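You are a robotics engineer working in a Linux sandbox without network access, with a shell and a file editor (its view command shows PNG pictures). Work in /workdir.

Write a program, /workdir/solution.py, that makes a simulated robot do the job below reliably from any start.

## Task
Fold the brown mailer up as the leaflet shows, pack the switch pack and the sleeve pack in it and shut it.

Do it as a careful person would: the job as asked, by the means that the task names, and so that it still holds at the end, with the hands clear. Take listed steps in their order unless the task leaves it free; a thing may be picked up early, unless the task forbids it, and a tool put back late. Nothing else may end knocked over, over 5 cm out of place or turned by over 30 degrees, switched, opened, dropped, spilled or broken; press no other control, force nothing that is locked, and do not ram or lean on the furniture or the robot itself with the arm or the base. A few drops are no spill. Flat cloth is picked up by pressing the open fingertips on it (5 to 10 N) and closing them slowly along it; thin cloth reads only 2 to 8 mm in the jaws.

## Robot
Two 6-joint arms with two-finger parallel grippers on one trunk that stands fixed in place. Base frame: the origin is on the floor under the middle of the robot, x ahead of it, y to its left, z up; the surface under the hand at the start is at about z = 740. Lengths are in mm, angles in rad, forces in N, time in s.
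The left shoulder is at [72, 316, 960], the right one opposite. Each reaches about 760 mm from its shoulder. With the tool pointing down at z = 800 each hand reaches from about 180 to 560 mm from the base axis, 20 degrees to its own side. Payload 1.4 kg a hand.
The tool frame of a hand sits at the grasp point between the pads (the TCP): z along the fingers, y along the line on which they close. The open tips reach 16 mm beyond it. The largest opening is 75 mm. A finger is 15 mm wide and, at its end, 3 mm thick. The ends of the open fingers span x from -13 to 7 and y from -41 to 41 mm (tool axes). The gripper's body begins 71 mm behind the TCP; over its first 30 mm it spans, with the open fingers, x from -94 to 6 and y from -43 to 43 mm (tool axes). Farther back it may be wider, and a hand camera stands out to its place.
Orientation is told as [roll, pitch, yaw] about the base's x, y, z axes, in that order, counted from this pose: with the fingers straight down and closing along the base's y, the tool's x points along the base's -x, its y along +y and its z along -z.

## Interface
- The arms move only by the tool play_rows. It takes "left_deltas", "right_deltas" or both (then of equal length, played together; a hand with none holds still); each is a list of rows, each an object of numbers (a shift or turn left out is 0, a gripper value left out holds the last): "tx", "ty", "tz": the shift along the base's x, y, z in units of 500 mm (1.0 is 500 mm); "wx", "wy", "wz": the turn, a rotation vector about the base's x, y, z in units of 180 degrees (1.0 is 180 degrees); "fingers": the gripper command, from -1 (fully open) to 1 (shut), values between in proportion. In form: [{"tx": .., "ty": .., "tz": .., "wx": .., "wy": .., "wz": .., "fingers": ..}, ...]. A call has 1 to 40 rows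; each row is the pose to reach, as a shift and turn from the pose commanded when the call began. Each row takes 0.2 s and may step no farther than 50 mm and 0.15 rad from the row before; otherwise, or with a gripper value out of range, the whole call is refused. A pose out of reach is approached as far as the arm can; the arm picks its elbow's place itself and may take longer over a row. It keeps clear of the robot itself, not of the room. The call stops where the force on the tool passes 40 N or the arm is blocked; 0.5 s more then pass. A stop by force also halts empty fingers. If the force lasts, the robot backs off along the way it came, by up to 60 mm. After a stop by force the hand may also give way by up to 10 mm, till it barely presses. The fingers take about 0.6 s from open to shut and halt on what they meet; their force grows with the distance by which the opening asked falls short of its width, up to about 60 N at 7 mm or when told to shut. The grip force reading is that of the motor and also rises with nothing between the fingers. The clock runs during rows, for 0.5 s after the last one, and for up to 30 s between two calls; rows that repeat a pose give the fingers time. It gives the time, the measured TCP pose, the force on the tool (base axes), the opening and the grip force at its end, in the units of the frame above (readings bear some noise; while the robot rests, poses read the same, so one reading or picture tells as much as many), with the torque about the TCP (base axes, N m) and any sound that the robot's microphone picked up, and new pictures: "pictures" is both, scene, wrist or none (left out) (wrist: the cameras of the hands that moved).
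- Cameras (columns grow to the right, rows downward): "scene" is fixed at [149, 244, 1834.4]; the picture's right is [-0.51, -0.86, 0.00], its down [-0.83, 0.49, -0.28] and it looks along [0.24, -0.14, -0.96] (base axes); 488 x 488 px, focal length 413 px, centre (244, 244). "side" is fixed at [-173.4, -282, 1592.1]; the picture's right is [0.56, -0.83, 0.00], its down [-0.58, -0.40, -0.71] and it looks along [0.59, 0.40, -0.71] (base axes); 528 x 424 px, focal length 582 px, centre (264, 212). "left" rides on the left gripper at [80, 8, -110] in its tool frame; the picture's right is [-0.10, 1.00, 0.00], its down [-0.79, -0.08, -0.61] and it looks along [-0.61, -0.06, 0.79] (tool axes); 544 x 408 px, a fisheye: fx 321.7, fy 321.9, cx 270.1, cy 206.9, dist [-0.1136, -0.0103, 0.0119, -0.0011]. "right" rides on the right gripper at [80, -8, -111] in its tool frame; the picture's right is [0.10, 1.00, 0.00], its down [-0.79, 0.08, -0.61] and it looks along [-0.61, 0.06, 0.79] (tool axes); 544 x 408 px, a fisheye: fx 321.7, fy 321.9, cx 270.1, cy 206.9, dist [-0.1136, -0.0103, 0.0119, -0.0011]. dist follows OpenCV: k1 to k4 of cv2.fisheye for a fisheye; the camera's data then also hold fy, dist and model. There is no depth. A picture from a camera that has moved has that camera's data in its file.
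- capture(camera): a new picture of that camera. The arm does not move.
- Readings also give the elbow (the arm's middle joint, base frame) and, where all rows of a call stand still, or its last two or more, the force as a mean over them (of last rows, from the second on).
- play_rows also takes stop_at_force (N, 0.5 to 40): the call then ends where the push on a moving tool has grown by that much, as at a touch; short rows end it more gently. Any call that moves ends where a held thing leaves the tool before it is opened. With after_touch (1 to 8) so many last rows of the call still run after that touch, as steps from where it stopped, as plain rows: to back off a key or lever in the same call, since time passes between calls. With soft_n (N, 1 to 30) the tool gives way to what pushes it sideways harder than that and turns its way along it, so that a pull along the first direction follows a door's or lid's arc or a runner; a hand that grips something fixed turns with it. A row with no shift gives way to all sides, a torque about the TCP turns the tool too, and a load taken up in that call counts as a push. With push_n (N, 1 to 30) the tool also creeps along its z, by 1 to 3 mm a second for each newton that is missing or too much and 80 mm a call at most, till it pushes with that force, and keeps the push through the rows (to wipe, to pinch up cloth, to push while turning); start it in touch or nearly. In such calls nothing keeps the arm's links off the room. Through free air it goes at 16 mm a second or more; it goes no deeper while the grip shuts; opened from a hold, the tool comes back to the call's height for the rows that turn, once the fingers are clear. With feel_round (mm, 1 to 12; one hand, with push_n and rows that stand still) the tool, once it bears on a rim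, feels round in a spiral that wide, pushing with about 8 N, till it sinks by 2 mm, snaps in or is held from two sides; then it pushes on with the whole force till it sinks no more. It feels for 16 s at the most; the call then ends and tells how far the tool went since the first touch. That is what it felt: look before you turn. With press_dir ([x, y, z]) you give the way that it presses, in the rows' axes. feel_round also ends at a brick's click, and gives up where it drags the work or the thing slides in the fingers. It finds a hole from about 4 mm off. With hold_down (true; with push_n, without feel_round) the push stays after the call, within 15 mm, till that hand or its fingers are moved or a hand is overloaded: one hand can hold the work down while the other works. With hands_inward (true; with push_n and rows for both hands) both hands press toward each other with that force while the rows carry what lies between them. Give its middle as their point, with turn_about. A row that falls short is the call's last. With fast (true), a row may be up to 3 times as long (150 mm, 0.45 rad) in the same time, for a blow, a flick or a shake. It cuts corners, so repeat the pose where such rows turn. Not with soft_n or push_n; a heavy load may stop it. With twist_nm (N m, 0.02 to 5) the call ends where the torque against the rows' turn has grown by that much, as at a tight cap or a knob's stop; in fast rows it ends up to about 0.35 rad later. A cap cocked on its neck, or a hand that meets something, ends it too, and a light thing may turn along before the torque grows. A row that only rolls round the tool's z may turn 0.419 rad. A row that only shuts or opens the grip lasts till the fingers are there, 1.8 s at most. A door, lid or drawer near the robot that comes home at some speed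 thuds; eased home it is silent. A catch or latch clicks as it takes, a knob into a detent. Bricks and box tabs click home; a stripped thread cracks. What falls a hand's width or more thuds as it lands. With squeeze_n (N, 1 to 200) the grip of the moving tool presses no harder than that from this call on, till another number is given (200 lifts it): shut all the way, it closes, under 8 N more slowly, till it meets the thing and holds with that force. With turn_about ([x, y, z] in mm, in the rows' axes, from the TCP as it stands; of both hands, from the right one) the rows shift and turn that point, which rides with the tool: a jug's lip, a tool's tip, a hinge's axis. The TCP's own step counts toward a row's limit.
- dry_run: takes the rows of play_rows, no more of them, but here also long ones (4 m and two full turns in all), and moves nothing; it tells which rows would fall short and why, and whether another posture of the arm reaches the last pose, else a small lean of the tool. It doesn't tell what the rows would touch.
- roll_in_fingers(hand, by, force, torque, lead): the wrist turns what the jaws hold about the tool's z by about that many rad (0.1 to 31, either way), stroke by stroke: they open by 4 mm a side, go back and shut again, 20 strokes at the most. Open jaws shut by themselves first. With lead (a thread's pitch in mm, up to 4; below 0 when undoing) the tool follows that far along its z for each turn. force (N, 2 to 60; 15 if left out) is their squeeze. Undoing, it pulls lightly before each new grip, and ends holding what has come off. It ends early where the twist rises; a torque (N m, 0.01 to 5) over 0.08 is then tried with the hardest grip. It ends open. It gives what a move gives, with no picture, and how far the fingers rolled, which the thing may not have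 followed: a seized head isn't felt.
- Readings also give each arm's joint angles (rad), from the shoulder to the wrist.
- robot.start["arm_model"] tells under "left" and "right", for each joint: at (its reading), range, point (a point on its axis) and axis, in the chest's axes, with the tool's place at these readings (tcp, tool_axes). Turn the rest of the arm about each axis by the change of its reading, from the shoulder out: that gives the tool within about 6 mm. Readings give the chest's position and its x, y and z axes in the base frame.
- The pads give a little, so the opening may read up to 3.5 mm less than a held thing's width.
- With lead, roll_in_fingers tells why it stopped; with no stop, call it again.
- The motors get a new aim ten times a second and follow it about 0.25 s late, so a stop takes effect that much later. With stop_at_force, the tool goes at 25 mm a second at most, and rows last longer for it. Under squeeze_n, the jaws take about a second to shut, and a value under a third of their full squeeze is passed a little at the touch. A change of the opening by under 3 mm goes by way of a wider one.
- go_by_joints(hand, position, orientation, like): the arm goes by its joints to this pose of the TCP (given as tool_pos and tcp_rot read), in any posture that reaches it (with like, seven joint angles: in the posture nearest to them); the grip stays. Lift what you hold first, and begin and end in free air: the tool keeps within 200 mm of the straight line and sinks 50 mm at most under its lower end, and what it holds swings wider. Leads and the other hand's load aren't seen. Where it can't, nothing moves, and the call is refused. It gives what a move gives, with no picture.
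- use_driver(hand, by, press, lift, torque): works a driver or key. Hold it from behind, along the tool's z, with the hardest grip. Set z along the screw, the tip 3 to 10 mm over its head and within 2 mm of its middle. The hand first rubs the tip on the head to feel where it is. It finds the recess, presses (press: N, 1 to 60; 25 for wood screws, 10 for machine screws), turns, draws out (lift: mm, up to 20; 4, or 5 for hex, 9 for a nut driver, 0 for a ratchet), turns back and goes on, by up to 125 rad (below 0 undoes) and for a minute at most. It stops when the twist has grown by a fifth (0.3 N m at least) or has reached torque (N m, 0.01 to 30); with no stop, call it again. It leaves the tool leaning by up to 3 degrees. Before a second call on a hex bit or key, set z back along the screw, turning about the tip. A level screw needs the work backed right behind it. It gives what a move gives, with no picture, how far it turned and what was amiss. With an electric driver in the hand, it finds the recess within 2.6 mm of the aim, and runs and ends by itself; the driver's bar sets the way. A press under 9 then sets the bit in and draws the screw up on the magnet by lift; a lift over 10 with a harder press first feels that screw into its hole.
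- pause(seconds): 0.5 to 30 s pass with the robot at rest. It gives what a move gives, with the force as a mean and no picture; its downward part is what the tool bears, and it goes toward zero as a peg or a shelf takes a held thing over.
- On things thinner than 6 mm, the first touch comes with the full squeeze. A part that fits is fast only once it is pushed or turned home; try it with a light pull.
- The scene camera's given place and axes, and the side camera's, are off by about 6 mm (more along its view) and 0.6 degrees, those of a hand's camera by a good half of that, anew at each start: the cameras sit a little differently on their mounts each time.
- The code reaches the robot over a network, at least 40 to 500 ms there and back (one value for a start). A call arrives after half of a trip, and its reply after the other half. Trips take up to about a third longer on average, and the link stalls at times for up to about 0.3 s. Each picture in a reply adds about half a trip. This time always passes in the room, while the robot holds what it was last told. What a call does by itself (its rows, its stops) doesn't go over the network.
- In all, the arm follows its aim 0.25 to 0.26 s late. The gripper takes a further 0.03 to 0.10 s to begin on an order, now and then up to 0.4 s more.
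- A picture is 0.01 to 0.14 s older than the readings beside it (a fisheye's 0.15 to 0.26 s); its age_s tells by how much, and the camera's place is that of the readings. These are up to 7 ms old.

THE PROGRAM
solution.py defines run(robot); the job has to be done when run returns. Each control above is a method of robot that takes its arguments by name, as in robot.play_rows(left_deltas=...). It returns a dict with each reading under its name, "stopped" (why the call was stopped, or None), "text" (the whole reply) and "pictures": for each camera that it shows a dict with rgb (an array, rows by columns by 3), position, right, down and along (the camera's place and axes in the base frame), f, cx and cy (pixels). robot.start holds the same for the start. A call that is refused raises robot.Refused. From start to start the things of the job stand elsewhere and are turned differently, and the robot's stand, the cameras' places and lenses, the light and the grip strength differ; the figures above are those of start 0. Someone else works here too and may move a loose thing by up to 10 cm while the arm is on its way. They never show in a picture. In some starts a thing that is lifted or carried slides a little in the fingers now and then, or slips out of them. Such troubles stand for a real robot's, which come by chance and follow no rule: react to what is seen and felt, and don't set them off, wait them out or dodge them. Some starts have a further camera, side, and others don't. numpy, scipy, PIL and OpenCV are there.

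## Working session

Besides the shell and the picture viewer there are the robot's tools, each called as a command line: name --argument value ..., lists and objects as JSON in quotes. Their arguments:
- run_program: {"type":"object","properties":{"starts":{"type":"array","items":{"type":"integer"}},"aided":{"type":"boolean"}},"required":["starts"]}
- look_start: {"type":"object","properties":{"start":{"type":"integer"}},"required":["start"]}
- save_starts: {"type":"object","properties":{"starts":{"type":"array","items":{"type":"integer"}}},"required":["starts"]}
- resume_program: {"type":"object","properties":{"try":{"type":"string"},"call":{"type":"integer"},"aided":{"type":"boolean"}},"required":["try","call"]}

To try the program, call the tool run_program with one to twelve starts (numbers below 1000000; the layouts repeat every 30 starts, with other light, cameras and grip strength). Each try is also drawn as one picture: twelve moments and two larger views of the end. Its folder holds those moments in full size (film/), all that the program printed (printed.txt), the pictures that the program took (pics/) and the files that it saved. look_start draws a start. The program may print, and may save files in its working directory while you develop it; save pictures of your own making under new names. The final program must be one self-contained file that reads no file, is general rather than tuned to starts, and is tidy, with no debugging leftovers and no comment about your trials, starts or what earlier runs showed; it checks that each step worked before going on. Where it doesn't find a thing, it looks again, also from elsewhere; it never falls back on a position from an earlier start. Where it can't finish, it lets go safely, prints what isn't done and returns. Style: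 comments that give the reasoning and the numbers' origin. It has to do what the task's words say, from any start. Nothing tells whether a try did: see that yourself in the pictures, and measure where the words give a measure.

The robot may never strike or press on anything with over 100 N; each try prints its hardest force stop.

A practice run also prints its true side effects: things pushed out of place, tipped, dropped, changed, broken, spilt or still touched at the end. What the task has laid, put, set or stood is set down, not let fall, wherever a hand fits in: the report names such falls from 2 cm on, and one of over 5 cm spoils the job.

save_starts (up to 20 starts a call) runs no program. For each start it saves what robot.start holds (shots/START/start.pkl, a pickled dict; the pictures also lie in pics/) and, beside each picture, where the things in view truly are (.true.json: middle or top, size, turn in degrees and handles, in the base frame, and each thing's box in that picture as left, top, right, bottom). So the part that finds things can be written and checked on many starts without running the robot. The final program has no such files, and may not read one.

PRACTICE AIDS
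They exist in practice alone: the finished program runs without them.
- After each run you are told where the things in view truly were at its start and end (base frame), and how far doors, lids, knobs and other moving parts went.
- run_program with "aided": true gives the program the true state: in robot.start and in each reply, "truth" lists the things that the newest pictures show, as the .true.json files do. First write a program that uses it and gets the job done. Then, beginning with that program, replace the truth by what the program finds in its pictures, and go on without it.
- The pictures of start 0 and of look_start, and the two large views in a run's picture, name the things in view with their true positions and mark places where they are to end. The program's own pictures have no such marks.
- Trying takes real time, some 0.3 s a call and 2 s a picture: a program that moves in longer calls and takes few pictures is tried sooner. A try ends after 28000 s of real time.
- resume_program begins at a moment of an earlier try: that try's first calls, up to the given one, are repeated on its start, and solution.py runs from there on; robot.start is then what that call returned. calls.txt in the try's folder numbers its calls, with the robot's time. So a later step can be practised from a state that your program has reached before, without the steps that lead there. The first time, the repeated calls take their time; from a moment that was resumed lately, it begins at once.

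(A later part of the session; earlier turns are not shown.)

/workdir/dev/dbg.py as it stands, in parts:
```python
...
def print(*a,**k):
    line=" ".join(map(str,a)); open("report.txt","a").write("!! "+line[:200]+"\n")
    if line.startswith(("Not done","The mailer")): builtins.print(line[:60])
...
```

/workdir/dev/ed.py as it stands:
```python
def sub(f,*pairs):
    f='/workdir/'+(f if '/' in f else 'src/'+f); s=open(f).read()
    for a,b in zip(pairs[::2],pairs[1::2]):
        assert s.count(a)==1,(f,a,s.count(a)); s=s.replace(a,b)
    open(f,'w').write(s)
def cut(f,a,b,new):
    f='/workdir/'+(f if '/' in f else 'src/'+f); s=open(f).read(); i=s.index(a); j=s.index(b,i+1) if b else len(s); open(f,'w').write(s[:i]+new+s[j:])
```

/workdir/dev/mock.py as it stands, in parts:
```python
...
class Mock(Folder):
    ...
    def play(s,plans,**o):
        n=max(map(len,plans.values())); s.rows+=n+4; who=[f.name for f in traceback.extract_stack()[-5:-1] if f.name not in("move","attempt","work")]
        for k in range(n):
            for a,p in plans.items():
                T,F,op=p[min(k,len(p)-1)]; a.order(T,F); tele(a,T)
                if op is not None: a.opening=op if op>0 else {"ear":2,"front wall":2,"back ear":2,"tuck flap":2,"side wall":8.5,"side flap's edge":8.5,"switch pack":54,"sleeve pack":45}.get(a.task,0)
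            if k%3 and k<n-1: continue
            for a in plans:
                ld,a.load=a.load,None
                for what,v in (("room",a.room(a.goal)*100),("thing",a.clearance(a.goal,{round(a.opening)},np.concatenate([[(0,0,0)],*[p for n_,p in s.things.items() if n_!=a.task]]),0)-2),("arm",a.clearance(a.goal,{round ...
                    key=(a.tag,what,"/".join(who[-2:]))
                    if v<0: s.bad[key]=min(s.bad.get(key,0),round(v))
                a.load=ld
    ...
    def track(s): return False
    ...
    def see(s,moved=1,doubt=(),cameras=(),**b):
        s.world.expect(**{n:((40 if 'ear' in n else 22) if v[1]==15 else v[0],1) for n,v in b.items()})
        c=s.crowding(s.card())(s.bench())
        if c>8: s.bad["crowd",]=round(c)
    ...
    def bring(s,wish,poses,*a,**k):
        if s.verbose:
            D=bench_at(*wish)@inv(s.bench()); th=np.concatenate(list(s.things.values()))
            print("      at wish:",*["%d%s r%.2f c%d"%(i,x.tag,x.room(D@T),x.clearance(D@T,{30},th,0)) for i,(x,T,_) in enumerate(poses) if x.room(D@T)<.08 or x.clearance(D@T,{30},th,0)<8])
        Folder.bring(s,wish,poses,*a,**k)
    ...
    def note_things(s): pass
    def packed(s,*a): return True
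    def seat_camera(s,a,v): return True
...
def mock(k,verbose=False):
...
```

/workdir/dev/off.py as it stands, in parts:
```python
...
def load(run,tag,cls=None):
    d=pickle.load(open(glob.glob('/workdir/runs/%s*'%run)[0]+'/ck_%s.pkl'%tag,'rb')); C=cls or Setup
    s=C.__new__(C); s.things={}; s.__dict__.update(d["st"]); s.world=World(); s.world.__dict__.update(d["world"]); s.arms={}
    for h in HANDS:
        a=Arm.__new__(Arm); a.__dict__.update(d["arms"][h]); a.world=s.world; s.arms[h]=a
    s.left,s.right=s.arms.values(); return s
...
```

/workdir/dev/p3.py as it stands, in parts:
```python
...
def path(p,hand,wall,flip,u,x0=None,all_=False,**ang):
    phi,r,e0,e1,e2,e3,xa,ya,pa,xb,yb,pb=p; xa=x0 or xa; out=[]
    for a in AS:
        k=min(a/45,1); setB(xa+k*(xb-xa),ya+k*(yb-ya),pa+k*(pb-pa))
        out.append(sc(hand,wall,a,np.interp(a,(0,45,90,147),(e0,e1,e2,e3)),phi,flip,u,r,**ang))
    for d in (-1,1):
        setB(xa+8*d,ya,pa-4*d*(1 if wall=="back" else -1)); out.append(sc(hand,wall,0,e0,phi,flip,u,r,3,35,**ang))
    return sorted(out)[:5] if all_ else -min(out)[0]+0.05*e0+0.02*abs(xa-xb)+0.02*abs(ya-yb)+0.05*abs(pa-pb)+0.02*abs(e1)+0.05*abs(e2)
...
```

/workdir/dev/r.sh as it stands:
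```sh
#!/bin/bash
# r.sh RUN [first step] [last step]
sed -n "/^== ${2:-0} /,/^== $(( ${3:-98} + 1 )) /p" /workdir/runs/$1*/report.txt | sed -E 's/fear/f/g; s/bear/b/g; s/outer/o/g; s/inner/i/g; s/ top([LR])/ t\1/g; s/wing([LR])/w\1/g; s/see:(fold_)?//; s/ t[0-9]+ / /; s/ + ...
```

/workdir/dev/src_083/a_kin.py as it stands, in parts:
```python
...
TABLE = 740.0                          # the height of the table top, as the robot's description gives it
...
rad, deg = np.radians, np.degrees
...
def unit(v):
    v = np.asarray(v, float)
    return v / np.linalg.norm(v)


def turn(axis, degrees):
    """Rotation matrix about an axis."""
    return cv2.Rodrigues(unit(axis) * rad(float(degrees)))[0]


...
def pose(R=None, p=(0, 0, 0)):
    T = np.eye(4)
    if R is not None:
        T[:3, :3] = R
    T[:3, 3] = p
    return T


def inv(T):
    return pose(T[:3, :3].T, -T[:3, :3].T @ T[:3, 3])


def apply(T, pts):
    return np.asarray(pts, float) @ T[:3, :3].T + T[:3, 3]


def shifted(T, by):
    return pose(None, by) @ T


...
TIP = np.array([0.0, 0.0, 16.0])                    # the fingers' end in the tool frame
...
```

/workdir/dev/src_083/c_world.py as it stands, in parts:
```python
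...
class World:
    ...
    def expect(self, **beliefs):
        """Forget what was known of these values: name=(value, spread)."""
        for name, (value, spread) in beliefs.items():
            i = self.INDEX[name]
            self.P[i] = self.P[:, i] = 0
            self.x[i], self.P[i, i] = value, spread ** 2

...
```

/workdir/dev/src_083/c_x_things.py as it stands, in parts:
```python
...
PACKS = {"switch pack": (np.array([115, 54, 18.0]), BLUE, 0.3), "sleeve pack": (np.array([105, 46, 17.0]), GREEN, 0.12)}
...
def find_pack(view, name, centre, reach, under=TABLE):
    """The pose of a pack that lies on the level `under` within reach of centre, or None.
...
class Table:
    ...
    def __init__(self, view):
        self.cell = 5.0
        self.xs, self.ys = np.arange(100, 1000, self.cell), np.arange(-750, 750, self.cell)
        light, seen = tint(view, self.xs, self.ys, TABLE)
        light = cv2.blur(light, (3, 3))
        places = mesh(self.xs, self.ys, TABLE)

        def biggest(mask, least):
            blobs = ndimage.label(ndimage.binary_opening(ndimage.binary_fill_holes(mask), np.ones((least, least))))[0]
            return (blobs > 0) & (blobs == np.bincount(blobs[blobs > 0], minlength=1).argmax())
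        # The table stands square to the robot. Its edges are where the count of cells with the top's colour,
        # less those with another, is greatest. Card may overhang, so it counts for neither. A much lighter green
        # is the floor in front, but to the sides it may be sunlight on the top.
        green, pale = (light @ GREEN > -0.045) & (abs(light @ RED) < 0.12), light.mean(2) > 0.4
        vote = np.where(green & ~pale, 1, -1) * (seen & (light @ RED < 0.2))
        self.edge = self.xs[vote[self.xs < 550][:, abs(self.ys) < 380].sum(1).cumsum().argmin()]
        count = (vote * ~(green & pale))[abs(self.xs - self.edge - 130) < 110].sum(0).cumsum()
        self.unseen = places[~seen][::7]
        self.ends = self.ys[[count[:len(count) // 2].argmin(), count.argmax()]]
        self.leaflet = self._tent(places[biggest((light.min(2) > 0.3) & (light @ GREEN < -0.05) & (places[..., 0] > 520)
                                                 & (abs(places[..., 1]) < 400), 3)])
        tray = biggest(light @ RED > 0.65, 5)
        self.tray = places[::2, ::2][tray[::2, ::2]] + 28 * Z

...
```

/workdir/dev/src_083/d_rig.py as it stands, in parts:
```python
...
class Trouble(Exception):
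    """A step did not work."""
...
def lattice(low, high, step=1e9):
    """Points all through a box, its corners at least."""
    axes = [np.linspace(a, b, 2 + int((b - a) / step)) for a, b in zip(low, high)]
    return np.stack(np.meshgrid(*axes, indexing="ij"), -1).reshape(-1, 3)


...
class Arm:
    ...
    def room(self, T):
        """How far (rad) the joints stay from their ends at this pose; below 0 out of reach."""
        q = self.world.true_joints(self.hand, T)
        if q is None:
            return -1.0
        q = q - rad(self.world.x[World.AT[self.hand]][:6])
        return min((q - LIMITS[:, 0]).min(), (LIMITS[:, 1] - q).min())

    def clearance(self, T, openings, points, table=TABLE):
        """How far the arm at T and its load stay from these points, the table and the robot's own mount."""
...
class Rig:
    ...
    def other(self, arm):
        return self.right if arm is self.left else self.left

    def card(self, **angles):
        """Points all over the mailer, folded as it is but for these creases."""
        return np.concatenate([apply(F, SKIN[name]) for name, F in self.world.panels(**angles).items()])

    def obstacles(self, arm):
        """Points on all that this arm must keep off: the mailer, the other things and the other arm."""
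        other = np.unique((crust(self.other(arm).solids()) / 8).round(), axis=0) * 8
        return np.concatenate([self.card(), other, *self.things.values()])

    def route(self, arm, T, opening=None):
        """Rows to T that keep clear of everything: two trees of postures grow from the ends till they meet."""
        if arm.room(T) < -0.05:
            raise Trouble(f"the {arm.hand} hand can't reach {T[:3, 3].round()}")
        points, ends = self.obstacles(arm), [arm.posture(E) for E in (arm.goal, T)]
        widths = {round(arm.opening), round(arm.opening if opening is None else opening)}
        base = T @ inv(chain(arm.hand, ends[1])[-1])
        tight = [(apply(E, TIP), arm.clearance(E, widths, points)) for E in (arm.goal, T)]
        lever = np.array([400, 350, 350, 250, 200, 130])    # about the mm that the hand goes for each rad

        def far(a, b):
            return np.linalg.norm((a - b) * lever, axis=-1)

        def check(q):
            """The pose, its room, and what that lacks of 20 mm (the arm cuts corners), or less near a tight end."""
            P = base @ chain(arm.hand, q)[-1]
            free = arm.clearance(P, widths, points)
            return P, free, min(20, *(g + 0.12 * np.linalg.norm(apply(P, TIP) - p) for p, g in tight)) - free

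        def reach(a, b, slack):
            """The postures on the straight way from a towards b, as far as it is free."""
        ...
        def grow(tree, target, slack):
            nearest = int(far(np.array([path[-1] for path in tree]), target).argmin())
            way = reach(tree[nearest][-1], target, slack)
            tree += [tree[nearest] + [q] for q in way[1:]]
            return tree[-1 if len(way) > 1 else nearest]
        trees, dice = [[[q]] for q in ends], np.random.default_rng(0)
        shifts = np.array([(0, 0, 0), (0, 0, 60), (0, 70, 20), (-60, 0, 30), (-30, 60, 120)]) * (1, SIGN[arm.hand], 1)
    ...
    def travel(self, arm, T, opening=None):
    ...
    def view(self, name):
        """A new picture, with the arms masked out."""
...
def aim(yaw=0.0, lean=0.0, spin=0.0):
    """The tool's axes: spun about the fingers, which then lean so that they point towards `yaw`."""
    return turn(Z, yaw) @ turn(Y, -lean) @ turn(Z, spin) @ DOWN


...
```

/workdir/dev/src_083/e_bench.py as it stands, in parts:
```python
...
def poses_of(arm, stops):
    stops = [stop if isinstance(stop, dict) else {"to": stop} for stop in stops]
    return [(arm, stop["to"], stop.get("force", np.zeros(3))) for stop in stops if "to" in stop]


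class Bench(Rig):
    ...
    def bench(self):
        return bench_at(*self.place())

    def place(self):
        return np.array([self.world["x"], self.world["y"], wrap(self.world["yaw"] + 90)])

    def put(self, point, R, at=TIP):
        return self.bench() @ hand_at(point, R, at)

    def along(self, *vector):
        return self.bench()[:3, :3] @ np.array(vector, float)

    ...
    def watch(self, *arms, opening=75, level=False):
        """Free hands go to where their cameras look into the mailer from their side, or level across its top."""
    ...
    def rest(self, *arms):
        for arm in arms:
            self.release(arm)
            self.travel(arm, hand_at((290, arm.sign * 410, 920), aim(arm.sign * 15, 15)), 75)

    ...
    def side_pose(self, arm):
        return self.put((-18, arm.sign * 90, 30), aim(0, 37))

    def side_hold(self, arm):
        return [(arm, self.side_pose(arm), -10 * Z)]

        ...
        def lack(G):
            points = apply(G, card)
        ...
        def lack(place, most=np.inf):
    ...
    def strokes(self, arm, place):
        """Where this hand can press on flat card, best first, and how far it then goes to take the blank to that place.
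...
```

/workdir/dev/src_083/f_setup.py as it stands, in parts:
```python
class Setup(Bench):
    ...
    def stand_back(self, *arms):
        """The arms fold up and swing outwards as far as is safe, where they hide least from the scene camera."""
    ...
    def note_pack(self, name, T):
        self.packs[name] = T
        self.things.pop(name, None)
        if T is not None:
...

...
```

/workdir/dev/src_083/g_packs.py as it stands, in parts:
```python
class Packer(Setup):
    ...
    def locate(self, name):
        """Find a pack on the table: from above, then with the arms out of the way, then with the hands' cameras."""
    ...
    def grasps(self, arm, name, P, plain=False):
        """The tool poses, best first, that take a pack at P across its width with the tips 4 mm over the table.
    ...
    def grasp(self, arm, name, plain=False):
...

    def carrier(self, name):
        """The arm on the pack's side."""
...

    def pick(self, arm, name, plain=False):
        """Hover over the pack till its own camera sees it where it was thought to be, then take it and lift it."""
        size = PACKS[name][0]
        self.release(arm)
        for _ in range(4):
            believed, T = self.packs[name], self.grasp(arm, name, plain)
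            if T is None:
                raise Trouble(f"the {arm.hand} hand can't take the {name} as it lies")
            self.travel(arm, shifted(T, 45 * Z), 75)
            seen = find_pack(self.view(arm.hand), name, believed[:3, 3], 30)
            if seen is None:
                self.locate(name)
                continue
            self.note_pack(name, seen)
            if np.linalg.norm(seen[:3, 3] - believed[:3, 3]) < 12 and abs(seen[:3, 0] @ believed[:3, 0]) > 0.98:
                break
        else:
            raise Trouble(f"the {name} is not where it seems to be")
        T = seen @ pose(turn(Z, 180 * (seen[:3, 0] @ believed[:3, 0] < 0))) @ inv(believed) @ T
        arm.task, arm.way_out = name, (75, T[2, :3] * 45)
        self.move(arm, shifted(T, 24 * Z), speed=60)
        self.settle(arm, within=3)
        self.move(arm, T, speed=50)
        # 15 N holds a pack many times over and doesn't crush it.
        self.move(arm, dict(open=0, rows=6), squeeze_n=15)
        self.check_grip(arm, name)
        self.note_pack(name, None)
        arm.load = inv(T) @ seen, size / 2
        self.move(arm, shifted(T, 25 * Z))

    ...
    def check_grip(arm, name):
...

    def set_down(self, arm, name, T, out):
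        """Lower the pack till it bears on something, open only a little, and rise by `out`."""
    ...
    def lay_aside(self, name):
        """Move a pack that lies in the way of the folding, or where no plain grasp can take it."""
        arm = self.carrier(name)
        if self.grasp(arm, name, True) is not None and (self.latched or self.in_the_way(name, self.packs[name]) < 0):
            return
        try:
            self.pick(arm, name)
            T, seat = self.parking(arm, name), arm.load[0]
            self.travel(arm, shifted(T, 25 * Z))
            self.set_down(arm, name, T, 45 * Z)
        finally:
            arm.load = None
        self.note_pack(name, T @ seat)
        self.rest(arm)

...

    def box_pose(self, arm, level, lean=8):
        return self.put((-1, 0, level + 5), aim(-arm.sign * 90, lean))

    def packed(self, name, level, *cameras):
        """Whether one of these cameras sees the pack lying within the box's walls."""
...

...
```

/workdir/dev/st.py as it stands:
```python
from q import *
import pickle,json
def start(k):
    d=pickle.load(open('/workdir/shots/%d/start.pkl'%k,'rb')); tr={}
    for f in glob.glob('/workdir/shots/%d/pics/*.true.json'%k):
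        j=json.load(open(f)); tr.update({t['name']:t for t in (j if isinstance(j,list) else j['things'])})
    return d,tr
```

```bash
cd /workdir/dev; python3 - <<'E'
from ed import *
sub('d_rig.py','''        lever = np.array([400, 350, 350, 250, 200, 130])    # about the mm that the hand goes for each rad
''','''        lever = np.array([400, 350, 350, 250, 200, 130])    # about the mm that the hand goes for each rad
        ceiling = np.inf if arm.load is None else max(arm.goal[2, 3], T[2, 3])
''','''            """The pose, its room, and what that lacks of 20 mm (the arm cuts corners), or less near a tight end."""
''','''            """The pose, its room, and what that lacks of 20 mm (the arm cuts corners), or of less near a tight end.
            A load is to stay low in case it slips, so each 12 mm of needless height count as 1 mm of lack."""
''','''            return P, free, min(20, *(g + 0.12 * np.linalg.norm(apply(P, TIP) - p) for p, g in tight)) - free
''','''            wanted = min(20, *(g + 0.12 * np.linalg.norm(apply(P, TIP) - p) for p, g in tight))
            return P, free, max(wanted - free, (P[2, 3] - ceiling) / 12)
''')
sub('g_packs.py','''            seen = find_pack(self.view(arm.hand), name, believed[:3, 3], 30)
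''','''            seen = find_pack(self.view(arm.hand), name, believed[:3, 3], 30, believed[2, 3] - size[2] / 2)
''','''            return
        try:
            self.pick(arm, name)
''','''            return
        if self.latched and self.grasp(arm, name) is None:      # it lies too close by the box, so that makes way
            holder = self.left if arm is self.right and "L" in self.latched else self.right
            away = 70 * unit(self.place()[:2] - self.packs[name][:2, 3])
            self.bring(np.r_[self.place()[:2] + away, 0], self.side_hold(holder), by=holder)
            self.rest(holder)
            self.locate(name)
        try:
            self.pick(arm, name)
''')
cut('g_packs.py','    def box_pose(',None,'''    def box_pose(self, arm, level):
        """The tool pose that has a pack in the middle of the box: the pack in the hand, else one in a plain grasp."""
        T = self.put((-1, 0, level + 5), aim(-arm.sign * 90, 8))
        if arm.load is None:
            return T
        seat, half = arm.load
        return max((self.bench() @ pose(turn(Z, yaw), (-1, 0, level + 1 + half[2])) @ inv(seat) for yaw in (90, -90)),
                   key=lambda U: U[:3, 0] @ T[:3, 0])

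    def find_packed(self, name, level, *cameras):
        """The pack's pose, if one of these cameras sees it lying within the box's walls."""
        half, B = PACKS[name][0] / 2, self.bench()
        for camera in cameras:
            P = find_pack(self.view(camera), name, B[:3, 3], 45, TABLE + level)
            if P is not None and (abs(apply(inv(B) @ P, lattice(-half, half))[:, :2]) < (60, 88)).all():
                return P
        return None

    def carry_in(self, name, level):
        """The box is turned by 45 degrees towards the carrying arm, so that the wrist clears the open lid. The pack
        goes low over the table till it is beside the side wall, and the box stands far enough back for that."""
        self.lay_aside(name)
        arm, back = self.carrier(name), max(0, self.table.edge - 230)
        holder, above = self.other(arm), (88 - level) * Z
        self.bring((400 + back, arm.sign * 0.66 * back, arm.sign * 45), self.side_hold(holder)
                   + poses_of(arm, [shifted(self.box_pose(arm, level), k * above) for k in (0, 1)]), by=holder)
        self.rest(holder)
        self.watch(arm)
        self.see(3, cameras=("scene", arm.hand))
        self.pick(arm, name, True)
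        beside = shifted(self.box_pose(arm, 25), self.along(-10, arm.sign * 168, 0))
        if arm.room(beside) > 0.03 and arm.clearance(beside, {50}, self.obstacles(arm)) > 8:
            self.travel(arm, beside)
            self.check_grip(arm, name)
        for _ in range(3):
            self.travel(arm, shifted(self.box_pose(arm, level), above + self.along(-10, 0, 0)))
            if not self.track():
                break
        self.check_grip(arm, name)
        return arm

    def pack(self, name, level):
        """Lay a pack into the middle of the box, on this level. One that has slipped from the fingers into the box
        is set straight too, if the fingers fit in beside it."""
        inside = None
        if self.packs[name] is None:
            self.stand_back(self.left, self.right)
            inside = self.find_packed(name, level, "scene")
        try:
            if inside is None:
                arm = self.carry_in(name, level)
            else:
                arm = self.left if self.place()[2] > 0 else self.right
                if next(self.grasps(arm, name, inside, True), None) is None:
                    return
                self.note_pack(name, inside)
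                self.pick(arm, name, True)
            self.set_down(arm, name, self.box_pose(arm, level), (88 - level) * Z + self.along(-8, 0, 0))
        finally:
            self.left.load = self.right.load = None
            if inside is not None:
                self.note_pack(name, None)
        if self.find_packed(name, level, arm.hand, "scene") is None:
            raise Trouble(f"the {name} is not to be seen in the box")
        self.watch(arm)
        self.see(3, cameras=("scene", arm.hand))
''')
sub('dev/mock.py','    def packed(s,*a): return True','    def find_packed(s,*a): return True','''            if k%3 and k<n-1: continue
''','''                if a.load is not None:
                    c=(T@a.load[0])[:3,3]
                    if c[2]>TABLE+125: s.bad["high",]=max(s.bad.get(("high",),0),c[2]-TABLE)
                    if c[0]<s.table.edge+30: s.bad["edge",]=min(s.bad.get(("edge",),99),c[0]-s.table.edge)
                    if s.verbose and "carry_in" in who and k%2: print("        ",apply(inv(s.bench()),c).round(),round(c[0]-s.table.edge))
            if k%3 and k<n-1: continue
''')
E
cd ..; bash dev/mk.sh; cd dev; (python3 mock.py 21 0 2 5 > /tmp/m1 2>&1 &  python3 mock.py 7 9 11 13 > /tmp/m2 2>&1; wait); cat /tmp/m1 /tmp/m2
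```

```text
start 21
   pack the switch pack [485. -56. -45.] t683 cpu4 d0 edge=-62 
   pack the sleeve pack [485.  56.  45.] t745 cpu5 d0 edge=-13 
   edge 315 near 793  t1048 cpu 30
start 0
   pack the switch pack [400.   0. -45.] t673 cpu7 d0 high=232 
   pack the sleeve pack [400.   0.  45.] t734 cpu8 d0 high=216 
   edge 185 near 633  t1037 cpu 36
start 2
   pack the switch pack [440. -26. -45.] t660 cpu5 d0 edge=4 
   pack the sleeve pack [440.  26.  45.] t721 cpu4 d0 edge=23 
   edge 270 near 747  t1023 cpu 28
start 5
   pack the switch pack [400.   0. -45.] t731 cpu6 d0 high=225 
   pack the sleeve pack [400.   0.  45.] t792 cpu4 d0 high=199 
   edge 190 near 684  t1094 cpu 32
start 7
   pack the switch pack [400.   0. -45.] t676 cpu5 d0 high=197 
  !! pack the sleeve pack the left hand finds no clear way to [391.  -6. 849.] [400.   0.  45.] ['carry_in', 'travel', 'route']
   edge 165 near 646  t712 cpu 29
start 9
   pack the switch pack [415. -10. -45.] t659 cpu6 d0 edge=-28 
   pack the sleeve pack [415.  10.  45.] t722 cpu4 d0 edge=27 
   edge 245 near 747  t1025 cpu 29
start 11
   pack the switch pack [400.   0. -45.] t665 cpu8 d0 high=232 
   pack the sleeve pack [400.   0.  45.] t727 cpu7 d0 high=229 
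   edge 215 near 719  t1029 cpu 34
start 13
  !! fold the right side wall the hands reach no flat part of the blank [405.  42.   0.] ['bring', 'bring', 'drag', 'drag', 'pair_of_strokes']
   edge 245 near 755  t483 cpu 15
```

```bash
cd /workdir/dev; cat > /tmp/a.py <<'E'
import sys; sys.path.insert(0,'/workdir/dev')
from mock import *
import mock as M
old=Mock.pick
def pick(s,arm,name,plain=False):
    old(s,arm,name,plain)
    if plain:
        P=s.place()
        print(name,"pack at",(arm.goal@arm.load[0])[:3,3].round(),deg(np.arctan2(-arm.goal[1,0],-arm.goal[0,0])).round())
        for x,y,h in ((400,0,45),(420,0,45),(420,14,45),(440,26,45),(440,0,45),(420,14,38),(440,26,38),(440,0,35),(460,0,35),(480,0,35),(480,30,35),(480,0,30)):
            s.world.expect(x=(x,1),y=(y*arm.sign,1),yaw=(h*arm.sign-90,1))
            b=shifted(s.box_pose(arm,25),s.along(-10,arm.sign*168,0)); pts=s.obstacles(arm); o=s.other(arm)
            print("  ",x,y,h,"via r%.2f c%.0f"%(arm.room(b),arm.clearance(b,{50},pts)),b[:2,3].round(),"box r%.2f %.2f"%(arm.room(s.box_pose(arm,3)),arm.room(s.box_pose(arm,88))),"hold r%.2f"%o.room(s.side_pose(o)))
        s.world.expect(x=(P[0],1),y=(P[1],1),yaw=(P[2]-90,1))
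Mock.pick=pick
M.mock(0)
E
python3 /tmp/a.py > /tmp/m1 & python3 mock.py 13 v | tail -12; wait; cat /tmp/m1
```

```text
   fold the back wall [405.  35.  15.] t202 cpu3 d4 
      at wish: 3R r0.70 c2 4R r0.47 c0 6R r0.41 c0
   lift the front wall [434.  58.   3.] t263 cpu3 d1 
      at wish: 0L r0.08 c27
   fold the front wall [448.  19.  10.] t336 cpu1 d1 
      at wish:
   fold the left ears [405.  42.   0.] t413 cpu2 d1 
      at wish:
   fold the right ears [405.  42.   0.] t480 cpu1 d0 
      at wish: 3R r0.60 c-3
  !! fold the right side wall the hands reach no flat part of the blank [405.  42.   0.] ['bring', 'bring', 'drag', 'drag', 'pair_of_strokes']
   edge 245 near 755  t483 cpu 13
start 0
switch pack pack at [ 495. -370.  774.] -20.0
   400 0 45 via r0.82 c8 [ 272. -113.] box r0.79 0.53 hold r1.00
   420 0 45 via r0.89 c17 [ 292. -113.] box r0.73 0.47 hold r1.09
   420 14 45 via r0.85 c17 [ 292. -127.] box r0.76 0.51 hold r1.12
   440 26 45 via r0.90 c17 [ 312. -139.] box r0.73 0.47 hold r1.24
   440 0 45 via r0.96 c17 [ 312. -113.] box r0.63 0.39 hold r1.18
   420 14 38 via r0.87 c11 [ 307. -141.] box r0.76 0.50 hold r1.05
   440 26 38 via r0.92 c6 [ 327. -153.] box r0.72 0.47 hold r1.16
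   440 0 35 via r0.99 c6 [ 333. -133.] box r0.64 0.39 hold r1.08
   460 0 35 via r1.02 c5 [ 353. -133.] box r0.47 0.24 hold r1.17
   480 0 35 via r0.98 c3 [ 373. -133.] box r0.23 -1.00 hold r1.27
   480 30 35 via r1.00 c3 [ 373. -163.] box r0.48 0.26 hold r1.29
   480 0 30 via r0.96 c3 [ 385. -142.] box r0.23 -1.00 hold r1.22
   pack the switch pack [400.   0. -45.] t673 cpu7 d0 high=232 
sleeve pack pack at [453. 497. 773.] 32.0
   400 0 45 via r0.82 c8 [272. 113.] box r0.79 0.53 hold r1.00
   420 0 45 via r0.89 c18 [292. 113.] box r0.73 0.47 hold r1.09
   420 14 45 via r0.85 c18 [292. 127.] box r0.76 0.51 hold r1.12
   440 26 45 via r0.90 c18 [312. 139.] box r0.73 0.47 hold r1.24
   440 0 45 via r0.96 c18 [312. 113.] box r0.63 0.39 hold r1.18
   420 14 38 via r0.87 c11 [307. 141.] box r0.76 0.50 hold r1.05
   440 26 38 via r0.92 c6 [327. 153.] box r0.72 0.47 hold r1.16
   440 0 35 via r0.99 c6 [333. 133.] box r0.64 0.39 hold r1.08
   460 0 35 via r1.02 c5 [353. 133.] box r0.47 0.24 hold r1.17
   480 0 35 via r0.98 c3 [373. 133.] box r0.23 -1.00 hold r1.27
   480 30 35 via r1.00 c3 [373. 163.] box r0.48 0.26 hold r1.29
   480 0 30 via r0.96 c3 [385. 142.] box r0.23 -1.00 hold r1.22
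   pack the sleeve pack [400.   0.  45.] t734 cpu8 d0 high=216 
   edge 185 near 633  t1037 cpu 35
```

```bash
cd /workdir/dev; cat > /tmp/a.py <<'E'
import sys; sys.path.insert(0,'/workdir/dev')
from mock import *
import mock as M
old=Mock.pair_of_strokes
def pos(s,place):
    try: return old(s,place)
    except Trouble:
        print("place",np.round(place),s.place(),{n:(p.min(0).round(),p.max(0).round()) for n,p in s.things.items()})
        for a in s.arms.values(): print(a.hand,[(apply(inv(s.bench()),apply(T,TIP)).round(),w.round()) for T,w in s.strokes(a,place)])
        raise
Mock.pair_of_strokes=pos
M.mock(13)
E
python3 /tmp/a.py; grep -n "^== " -A1 ../runs/081_start43/report.txt | grep -v "^--" | cut -c1-90 | sed -n 10,26p
```

```text
start 13
14-60 t99 see:end  | 460,45,-47 e(1,-1,-0)  sw(391,-368,749),0
16:== 5 fold the back wall
17-69 t117 see:drag 0.94 | 401,65,-15 e(3,-4,-0) 
28:== 6 lift the front wall
29-126 t266 see:drag 0.94 | 437,8,19 e(1,-2,-0) bearR=-13/-2
34:== 7 fold the front wall
35-152 t325 see:fold_wall 0.87 | 440,-5,8 e(2,-2,-0) back=76 front=51
39:== 8 fold the left ears
40-176 t404 see:drag 0.86 | 420,4,-1 e(1,-3,0) fearR=-4/17 innerR=0
46:== 9 fold the right ears
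47-207 t490 see:fold_ears 0.80 | 423,3,-1 e(3,-4,-0) fearL=94/88 fearR=-4/17
52:== 10 fold the right side wall
53-226 t547 see:fold_side 0.89 | 421,4,-0 e(1,-4,-0) fearL=94/87 front=90
62:== 11 fold the left side wall
63-268 t647 see:fold_side 0.92 | 421,7,0 e(0,-1,-1) bearR=90 fearL=94/87 innerR=92 topR=88
71:== 12 pack the switch pack
72-305 t738 see:slide 0.75 | 400,2,-47 e(-2,-2,0) fearL=90 innerL=94 outerL=90 topL=87Traceback (most recent call last):
  File "/tmp/a.py", line 6, in pos
    try: return old(s,place)
                ~~~^^^^^^^^^
  File "<string>", line 275, in pair_of_strokes
q.Trouble: the hands reach no flat part of the blank

During handling of the above exception, another exception occurred:

Traceback (most recent call last):
  File "/tmp/a.py", line 12, in <module>
    M.mock(13)
    ~~~~~~^^^^
  File "/workdir/dev/mock.py", line 66, in mock
    for st in s.steps(): s.attempt(*st)
                         ~~~~~~~~~^^^^^
  File "/workdir/dev/mock.py", line 57, in attempt
    try: step(*args)
         ~~~~^^^^^^^
  File "<string>", line 243, in fold_side
  File "/workdir/dev/mock.py", line 44, in bring
    Folder.bring(s,wish,poses,*a,**k)
    ~~~~~~~~~~~~^^^^^^^^^^^^^^^^^^^^^
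  File "<string>", line 212, in bring
  File "/workdir/dev/mock.py", line 45, in drag
    def drag(s,g): s.drags+=1; Folder.drag(s,g)
                               ~~~~~~~~~~~^^^^^
  File "<string>", line 282, in drag
  File "/tmp/a.py", line 8, in pos
    print("place",np.round(place),s.place(),{n:(p.min(0).round(),p.max(0).round()) for n,p in s.things.items()})
                                                ~~~~~^^^
ValueError: zero-size array to reduction operation minimum which has no identity
```

View /workdir/shots/13/pics/000_scene.png

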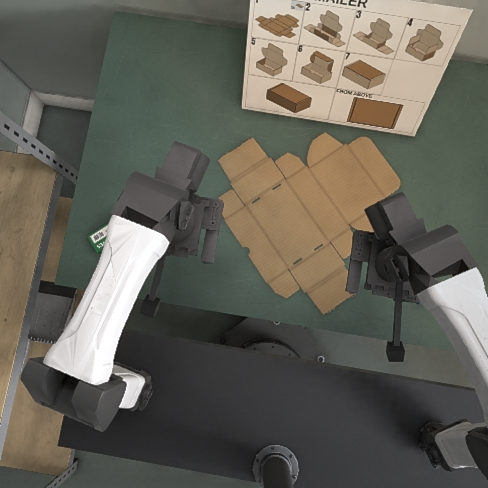

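```bash
cd /workdir/dev; sed -i 's/for n,p in s.things.items()})/for n,p in s.things.items() if len(p)})/' /tmp/a.py; python3 /tmp/a.py 2>&1 | cut -c1-600 & python3 mock.py 13 v | head -8; wait; bash r.sh 081_start43 3 4
```

```text
start 13
   find the things [459.  46. -47.] t8 cpu0 d0 
   measure the left arm [459.  46. -47.] t30 cpu1 d0 
   measure the right arm [459.  46. -47.] t52 cpu1 d0 
   lay the switch pack aside [459.  46. -47.] t70 cpu0 d0 [ 384. -263.]
   lay the sleeve pack aside [459.  46. -47.] t70 cpu0 d0 [370. 447.]
      at wish:
   fold the back wall [405.  35.  15.] t202 cpu3 d4 
start 13
place [375.  45.  -6.] [404.86  41.5    0.  ] {'leaflet': (array([ 755., -260.,  740.]), array([ 971.,  180., 1020.])), 'sleeve pack': (array([317., 393., 740.]), array([423., 501., 756.])), 'switch pack': (array([ 322., -319.,  740.]), array([ 446., -207.,  758.]))}
left [(array([  4., 177.,   4.]), array([-19.,   4.,   0.])), (array([  4., 177.,   4.]), array([-19.,   4.,   0.])), (array([  4., 177.,   4.]), array([-19.,   4.,   0.])), (array([  6., 124.,   4.]), array([-28.,   5.,   0.])), (array([  6., 124.,   4.]), array([-28.,   5.,   0.])), (array([ 9., 39.,  4.]), array([-43.,   5.,   0.])), (array([  16., -179.,    4.]), array([-81.,   7.,   0.]))]
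right []
  !! fold the right side wall the hands reach no flat part of the blank [405.  42.   0.] ['bring', 'bring', 'drag', 'drag', 'pos', 'pair_of_strokes']
   edge 245 near 755  t483 cpu 14
== 3 lay the switch pack aside
58 end 460,45,-47 e(1,-1,-0) 
ck 59 t99
== 4 lay the sleeve pack aside
60 end 460,45,-47 e(1,-1,-0)  sw(391,-368,749),0
ck 61 t101
== 5 fold the back wall
```

```bash
cd /workdir/dev; cat > /tmp/a.py <<'E'
import sys; sys.path.insert(0,'/workdir/dev')
from mock import *
import mock as M, collections
def pk(self,arm,name):
    (seat, half), table = arm.load, self.table
    print(table.ends,table.edge,arm.bound,seat.round(2),arm.q.round(2))
    tree = cKDTree(np.concatenate([self.card(), *self.things.values()])); c=collections.Counter()
    for P in [pose(turn(Z, yaw), (x, arm.sign * y, TABLE + half[2])) for x in np.arange(table.edge + 60, 560, 25) for y in range(280, 480, 15) for yaw in range(0, 360, 20)]:
        points = apply(P, lattice(-half, half, 30))
        t=[lambda:points[:, 0].min() > table.edge + 25,lambda: table.ends[0] + 25 < points[:, 1].min(),lambda: tree.query(points)[0].min() > 30,lambda:min(arm.room(shifted(P, h * Z) @ inv(seat)) for h in (0, 45)) > 0.1,lambda:arm.clearance(shifted(P, 9 * Z) @ inv(seat), {75}, tree.data, 0) > 4,lambda:any(arm.room(T) > 0.2 for T in self.grasps(arm, name, P, True)),lambda:0]
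        c[next(i for i,f in enumerate(t) if not f())]+=1
    print(c); sys.exit()
Mock.parking=pk
M.mock(13)
E
python3 /tmp/a.py
```

```text
start 13
[-260.  540.] 245.0 525 [[ 0.99 -0.   -0.14 -0.7 ]
 [-0.   -1.    0.    0.  ]
 [-0.14  0.   -0.99 11.05]
 [ 0.    0.    0.    1.  ]] [ 0.14  0.47  2.04  0.49  1.5  -0.48]
Counter({1: 2408, 0: 364})
```

```bash
cd /workdir/dev; python3 - <<'E'
import pickle,glob,collections
r=collections.defaultdict(list)
for f in sorted(glob.glob('../runs/0[78]*/ck_s3.pkl')):
    try: t=pickle.load(open(f,'rb'))['tab']
    except Exception as e: continue
    k=int(f.split('start')[1].split('/')[0].split('_')[0])
    if int(f[8:11])>=78: r[k%30].append("%d:%d,%d"%(t['edge'],*t['ends']))
for k in sorted(r): print(k,*r[k])
E
```

```text
(no output)
```

```bash
cd /workdir/dev; ls ../runs/081_start43; python3 - <<'E'
import pickle,glob,collections
from st import *
r=collections.defaultdict(list)
for f in sorted(glob.glob('../runs/0[78]*/ck_s3.pkl')):
    t=pickle.load(open(f,'rb'))['tab']
    k=int(f.split('start')[1].split('/')[0].split('_')[0])
    if int(f.split('/')[2][:3])>=78: r[k%30].append("%d:%d,%d"%(t['edge'],*t['ends']))
for k in sorted(r): print(k,*r[k])
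E
```

```text
calls.txt
ck_s1.pkl
ck_s10.pkl
ck_s11.pkl
ck_s12.pkl
ck_s13.pkl
ck_s14.pkl
ck_s15.pkl
ck_s16.pkl
ck_s17.pkl
ck_s18.pkl
ck_s19.pkl
ck_s2.pkl
ck_s3.pkl
ck_s4.pkl
ck_s5.pkl
ck_s6.pkl
ck_s7.pkl
ck_s8.pkl
ck_s9.pkl
film
film.png
joints.txt
pics
printed.txt
report.txt
shots.pkl
solution.pyTraceback (most recent call last):
  File "<stdin>", line 5, in <module>
KeyError: 'tab'
```

```bash
cd /workdir/dev; python3 - <<'E'
import pickle,glob,collections
r=collections.defaultdict(list)
for f in sorted(glob.glob('../runs/0[78]*/ck_s3.pkl')):
    if int(f.split('/')[2][:3])<78: continue
    t=pickle.load(open(f,'rb'))['st']['tab']
    k=int(f.split('start')[1].split('/')[0].split('_')[0])
    r[k%30].append("%d:%d,%d"%(t['edge'],*t['ends']))
for k in sorted(r): print(k,*r[k],end=" | ")
E
```

```text
0 180:-750,605 | 1 285:-740,655 | 2 275:-750,560 280:-750,550 | 3 275:-750,610 | 4 240:-750,465 240:-750,460 | 5 170:-530,510 | 6 225:-750,500 220:-530,505 | 7 180:-750,560 180:-750,550 | 8 280:-750,450 | 9 220:-485,555 225:-750,555 | 10 225:-750,505 230:-750,500 | 11 225:-750,555 220:-750,555 | 12 175:-750,660 | 13 230:-750,555 230:-750,555 | 14 225:-750,555 220:-485,470 | 15 185:-750,655 185:-750,655 | 16 270:-750,560 | 17 270:-750,565 270:-750,565 | 18 270:-530,515 | 19 285:-750,505 | 20 285:-300,545 285:-485,545 | 21 315:-750,510 315:-750,505 | 22 230:-750,555 | 23 280:-750,555 | 24 275:-750,605 | 25 220:-750,600 220:-750,600 | 26 275:-750,500 | 27 275:-750,505 | 28 225:-750,600 | 29 230:-750,555 | 
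```

```bash
cd /workdir/dev; python3 - <<'E'
from ed import *
sub('c_x_things.py','''        self.ends = self.ys[[count[:len(count) // 2].argmin(), count.argmax()]]
''','''        # A shadow may look like an end, but the table is wider than the robot (450 mm to either side).
        self.ends = self.ys[[np.where(self.ys <= -450, count, np.inf).argmin(),
                             np.where(self.ys >= 450, count, -np.inf).argmax()]]
''')
sub('d_rig.py','''        ceiling = np.inf if arm.load is None else max(arm.goal[2, 3], T[2, 3])
''','''        nearest, highest = min(arm.goal[0, 3], T[0, 3]), max(arm.goal[2, 3], T[2, 3])
''','''            A load is to stay low in case it slips, so each 12 mm of needless height count as 1 mm of lack."""
''','''            A load may slip, so taking it needlessly high, or towards the table's edge, counts as a lack too."""
''','''            return P, free, max(wanted - free, (P[2, 3] - ceiling) / 12)
''','''            astray = 0 if arm.load is None else max((P[2, 3] - highest) / 20, (nearest - P[0, 3]) / 8)
            return P, free, max(wanted - free, astray)
''','''            nearest = int(far(np.array([path[-1] for path in tree]), target).argmin())
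            way = reach(tree[nearest][-1], target, slack)
            tree += [tree[nearest] + [q] for q in way[1:]]
            return tree[-1 if len(way) > 1 else nearest]
''','''            best = int(far(np.array([path[-1] for path in tree]), target).argmin())
            way = reach(tree[best][-1], target, slack)
            tree += [tree[best] + [q] for q in way[1:]]
            return tree[-1 if len(way) > 1 else best]
''')
sub('g_packs.py','''        arm, back = self.carrier(name), max(0, self.table.edge - 230)
''','''        arm, back = self.carrier(name), max(20, self.table.edge - 230)
''')
E
cd ..; bash dev/mk.sh; cd dev; (python3 mock.py 21 0 2 5 > /tmp/m1 2>&1 &  python3 mock.py 7 9 11 13 > /tmp/m2 2>&1; wait); cat /tmp/m1 /tmp/m2
```

```text
start 21
   pack the switch pack [485. -56. -45.] t684 cpu4 d0 high=152 
   pack the sleeve pack [485.  56.  45.] t747 cpu4 d0 edge=29 high=133 
   edge 315 near 793  t1049 cpu 28
start 0
   pack the switch pack [420. -13. -45.] t680 cpu6 d0 high=216 
   pack the sleeve pack [420.  13.  45.] t750 cpu5 d0 high=193 
   edge 185 near 633  t1053 cpu 31
start 2
   pack the switch pack [440. -26. -45.] t662 cpu3 d0 edge=7 
   pack the sleeve pack [440.  26.  45.] t723 cpu3 d0 edge=7 
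   edge 270 near 747  t1025 cpu 25
start 5
   pack the sleeve pack [420.  13.  45.] t804 cpu5 d0 high=201 
   edge 190 near 684  t1106 cpu 33
start 7
   pack the switch pack [420. -13. -45.] t677 cpu5 d0 high=162 
   pack the sleeve pack [420.  13.  45.] t740 cpu4 d0 high=134 
   edge 165 near 646  t1042 cpu 32
start 9
   pack the switch pack [420. -13. -45.] t655 cpu5 d0 high=174 edge=-8 
   pack the sleeve pack [420.  13.  45.] t718 cpu4 d0 high=132 
   edge 245 near 747  t1020 cpu 28
start 11
   pack the switch pack [420. -13. -45.] t674 cpu6 d0 high=201 
   pack the sleeve pack [420.  13.  45.] t742 cpu5 d0 high=161 edge=29 
   edge 215 near 719  t1044 cpu 29
start 13
   pack the switch pack [420. -13. -45.] t697 cpu5 d0 high=200 edge=-9 
   edge 245 near 755  t1061 cpu 30
```

```bash
cd /workdir/dev; python3 mock.py 0 v | sed -n '/left side wall/,/pack the sleeve/p' | tr -s ' ' | paste -sd' ' | fold -w 220 & python3 mock.py 9 v | sed -n '/left side wall/,/pack the sleeve/p' | tr -s ' ' | paste -sd' ' | fold -w 220 > /tmp/m2; wait; cat /tmp/m2; grep -n "def hand_solids" -A28 ../src/*.py | cut -d- -f3- | head -50
```

```text
 fold the left side wall [412. 3. 0.] t608 cpu2 d0   at wish:  [ 305. -199. 34.] 310  [ 294. -202. 42.] 300  [ 283. -205. 50.] 290  [ 262. -215. 65.] 268  [ 241. -226. 81.] 245  [ 222. -240. 95.] 222  [ 201. -239. 119.] 
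208  [ 167. -233. 153.] 189  [ 145. -216. 146.] 185  [ 128. -196. 142.] 187  [ 118. -190. 150.] 184  [ 99. -182. 167.] 176  [ 78. -176. 186.] 166  [ 67. -173. 196.] 160  [ 66. -174. 192.] 159  [ 58. -174. 192.] 153  [ 44
. -173. 195.] 144  [ 30. -173. 198.] 134  [ 10. -175. 203.] 118  [ -16. -179. 209.] 97  [ -39. -185. 214.] 76  [ -47. -184. 204.] 72  [ -38. -174. 178.] 85  [ -27. -167. 149.] 97  [ -16. -164. 120.] 108  [ -10. -163. 105
.] 113  [ -4. -163. 90.] 117  [ -4. -178. 78.] 106  [ -12. -175. 66.] 103  [ -11. -169. 44.] 108  [ -11. -168. 35.] 108  [ -13. -171. 52.] 105  [ -13. -173. 75.] 103  [ -13. -176. 92.] 101  [ -14. -157. 96.] 114  [ -14. 
-139. 99.] 127  [ -15. -121. 102.] 139  [ -15. -111. 102.] 145  [-17. -94. 103.] 157  [-18. -77. 103.] 168  [-19. -68. 102.] 173  [-18. -56. 103.] 183  [-17. -45. 104.] 191  [-16. -36. 104.] 198  [-14. -26. 103.] 206  [-
13. -17. 102.] 214  [-12. -8. 100.] 221  [-11. -0. 98.] 227  pack the switch pack [420. -13. -45.] t680 cpu6 d0 high=216   at wish:  [365. 319. 33.] 268  [351. 296. 38.] 273  [337. 277. 45.] 277  [305. 242. 63.] 280  [27
0. 213. 78.] 276  [232. 189. 92.] 266  [193. 172. 105.] 250  [187. 163. 127.] 252  [166. 187. 151.] 221  [130. 184. 134.] 197  [108. 178. 139.] 186  [ 97. 176. 162.] 179  [ 84. 176. 184.] 170  [ 74. 173. 190.] 165  [ 64.
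 166. 185.] 163  [ 53. 160. 180.] 159  [ 41. 154. 176.] 155  [ 30. 149. 172.] 150  [ 18. 145. 168.] 145  [ 6. 142. 165.] 138  [ -7. 140. 162.] 131  [-19. 139. 159.] 123  [-32. 139. 157.] 114  [-40. 139. 156.] 108  [-35. 
142. 143.] 110  [-30. 146. 130.] 110  [-26. 151. 118.] 110  [-22. 156. 107.] 109  [-18. 163. 96.] 107  [-14. 169. 85.] 105  [-11. 177. 76.] 102  [ -8. 184. 67.] 99  [-10. 181. 60.] 100  [-11. 177. 55.] 102  [-11. 168. 38
.] 108  [-11. 166. 58.] 110  [-11. 167. 82.] 109  [-11. 168. 94.] 108  [-10. 151. 97.] 121  [ -9. 135. 99.] 133  [ -9. 119. 100.] 145  [ -8. 104. 101.] 156  [ -8. 88. 101.] 167  [ -8. 74. 100.] 177  [-8. 60. 99.] 187  [-
8. 47. 98.] 196  [-9. 34. 96.] 205  [-9. 22. 93.] 213  [-10. 13. 91.] 219  [-11. 4. 96.] 225  pack the sleeve pack [420. 13. 45.] t750 cpu5 d0 high=193 
 fold the left side wall [412. 3. 0.] t588 cpu2 d0   at wish:  [ 242. -263. 34.] 160  [ 227. -244. 43.] 163  [ 202. -218. 56.] 164  [ 165. -188. 73.] 159  [ 124. -165. 88.] 146  [ 123. -158. 104.] 150  [ 121. -148. 135.]
 156  [ 120. -158. 147.] 149  [ 119. -182. 156.] 131  [ 113. -204. 153.] 111  [ 97. -246. 143.] 69  [ 78. -300. 148.] 18  [ 49. -288. 153.] 6  [ -7. -248. 168.] -5  [ -22. -227. 160.] -1  [ -30. -200. 135.] 12  [ -37. -1
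86. 123.] 18  [ -44. -172. 113.] 22  [ -35. -170. 95.] 30  [ -25. -168. 78.] 38  [ -20. -168. 63.] 42  [ -14. -169. 48.] 45  [ -11. -168. 35.] 48  [ -13. -171. 52.] 45  [ -13. -173. 75.] 43  [ -13. -176. 92.] 41  [ -14. 
-157. 96.] 54  [ -14. -139. 99.] 67  [ -15. -121. 102.] 79  [ -15. -111. 102.] 85  [-17. -94. 103.] 97  [-18. -77. 103.] 108  [-19. -68. 102.] 113  [-18. -56. 103.] 123  [-17. -45. 104.] 131  [-16. -36. 104.] 138  [-14. 
-26. 103.] 146  [-13. -17. 102.] 154  [-12. -8. 100.] 161  [-11. -0. 98.] 167  pack the switch pack [420. -13. -45.] t655 cpu5 d0 high=174 edge=-8   at wish:  [220. 310. 33.] 111  [209. 300. 41.] 111  [197. 290. 49.] 110
  [173. 273. 63.] 104  [149. 261. 77.] 96  [130. 254. 86.] 88  [118. 250. 92.] 82  [106. 247. 97.] 75  [ 98. 241. 102.] 74  [ 82. 231. 112.] 70  [ 66. 222. 122.] 65  [ 49. 214. 132.] 59  [ 36. 204. 120.] 56  [ 23. 195. 1
09.] 53  [ 9. 186. 97.] 49  [ -5. 179. 86.] 45  [-14. 175. 79.] 42  [-12. 170. 56.] 46  [-11. 168. 35.] 48  [-11. 166. 58.] 50  [-11. 167. 82.] 49  [-11. 168. 94.] 48  [-10. 151. 97.] 61  [ -9. 135. 99.] 73  [ -9. 119. 1
00.] 85  [ -8. 104. 101.] 96  [ -8. 88. 101.] 107  [ -8. 74. 100.] 117  [-8. 60. 99.] 127  [-8. 47. 98.] 136  [-9. 34. 96.] 145  [-9. 22. 93.] 153  [-10. 13. 91.] 159  [-11. 4. 96.] 165  pack the sleeve pack [420. 13. 45
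.] t718 cpu4 d0 high=132 
../src/a_kin.py:156:def hand_solids(opening):
    """The hand as convex solids in the tool frame, sized from its description and its pictures:
    five for each finger, then the gripper's body, the wrist, the camera's stalk and the camera."""
    def slab(z, x0, x1, y0, y1):
        return [(x, y, z) for x in (x0, x1) for y in (y0, y1)]
    # Cuts through a finger: z, how far it flares towards -x, and its thickness.
    cuts = ((16, -5, 2.5), (-15, -26, 5.5), (-38, -45, 14), (-55, -70, 21), (-66, -94, 21), (-75, -94, 21))
    out = []
    for s in (1, -1):
        rings = [slab(z, x, 6, s * opening / 2, s * (opening / 2 + t)) for z, x, t in cuts]
        out += [a + b for a, b in zip(rings, rings[1:])]
    out += [slab(-68, -94, 6, -43, 43) + slab(-101, -94, 6, -43, 43),
            slab(-101, -74, -14, -30, 30) + slab(-200, -74, -14, -30, 30),
            slab(-112, -14, 80, -12, 12) + slab(-126, -14, 80, -12, 12),
            slab(-100, 74, 108, -21, 21) + slab(-138, 74, 108, -21, 21)]
    return np.array(out, float)
```

```bash
cd /workdir/dev; python3 - <<'E'
from ed import *
sub('d_rig.py','(P[2, 3] - highest) / 20','(P[2, 3] - highest) / 16')
sub('g_packs.py','''        beside = shifted(self.box_pose(arm, 25), self.along(-10, arm.sign * 168, 0))
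        if arm.room(beside) > 0.03 and arm.clearance(beside, {50}, self.obstacles(arm)) > 8:
            self.travel(arm, beside)
            self.check_grip(arm, name)
''','''        for x, y, height in ((80, 215, 125), (10, 205, 125), (-10, 150, 88)):
            T = shifted(self.box_pose(arm, height), self.along(x, arm.sign * y, 0))
            if arm.room(T) > 0.03 and arm.clearance(T, {50}, self.obstacles(arm)) > 8:
                self.travel(arm, T)
                self.check_grip(arm, name)
''','''The pack
        goes low over the table till it is beside the side wall, and the box stands far enough back for that."""''','''The pack
        goes round the wing, just so high that the hand's camera passes over the lid, and stays over the table."""''',
'max(20, self.table.edge - 230)','np.clip(self.table.edge - 210, 20, 85)')
sub('dev/mock.py','TABLE+125','TABLE+145')
E
cd ..; bash dev/mk.sh; cd dev; (python3 mock.py 21 0 2 5 > /tmp/m1 2>&1 &  python3 mock.py 7 9 11 13 > /tmp/m2 2>&1; wait); cat /tmp/m1 /tmp/m2
```

```text
start 21
   pack the switch pack [485. -56. -45.] t680 cpu2 d0 high=147 
   pack the sleeve pack [485.  56.  45.] t742 cpu2 d0 high=159 
   edge 315 near 793  t1044 cpu 24
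start 0
   pack the switch pack [420. -13. -45.] t674 cpu2 d0 high=161 
   pack the sleeve pack [420.  13.  45.] t738 cpu2 d0 high=159 
   edge 185 near 633  t1042 cpu 25
start 2
   pack the switch pack [460. -40. -45.] t657 cpu2 d0 high=151 
   pack the sleeve pack [460.  40.  45.] t716 cpu2 d0 high=159 
   edge 270 near 747  t1019 cpu 22
start 5
   pack the switch pack [420. -13. -45.] t733 cpu2 d0 high=161 
   pack the sleeve pack [420.  13.  45.] t799 cpu3 d0 high=159 
   edge 190 near 684  t1101 cpu 28
start 7
   pack the switch pack [420. -13. -45.] t673 cpu2 d0 high=161 
   pack the sleeve pack [420.  13.  45.] t734 cpu2 d0 high=159 
   edge 165 near 646  t1037 cpu 26
start 9
   pack the switch pack [435. -23. -45.] t653 cpu2 d0 high=161 
   pack the sleeve pack [435.  23.  45.] t714 cpu2 d0 high=159 
   edge 245 near 747  t1016 cpu 23
start 11
   pack the switch pack [420. -13. -45.] t670 cpu2 d0 high=161 
   pack the sleeve pack [420.  13.  45.] t733 cpu2 d0 high=159 
   edge 215 near 719  t1036 cpu 23
start 13
   pack the switch pack [435. -23. -45.] t694 cpu3 d0 high=161 
   pack the sleeve pack [435.  23.  45.] t756 cpu2 d0 high=159 
   edge 245 near 755  t1058 cpu 26
```

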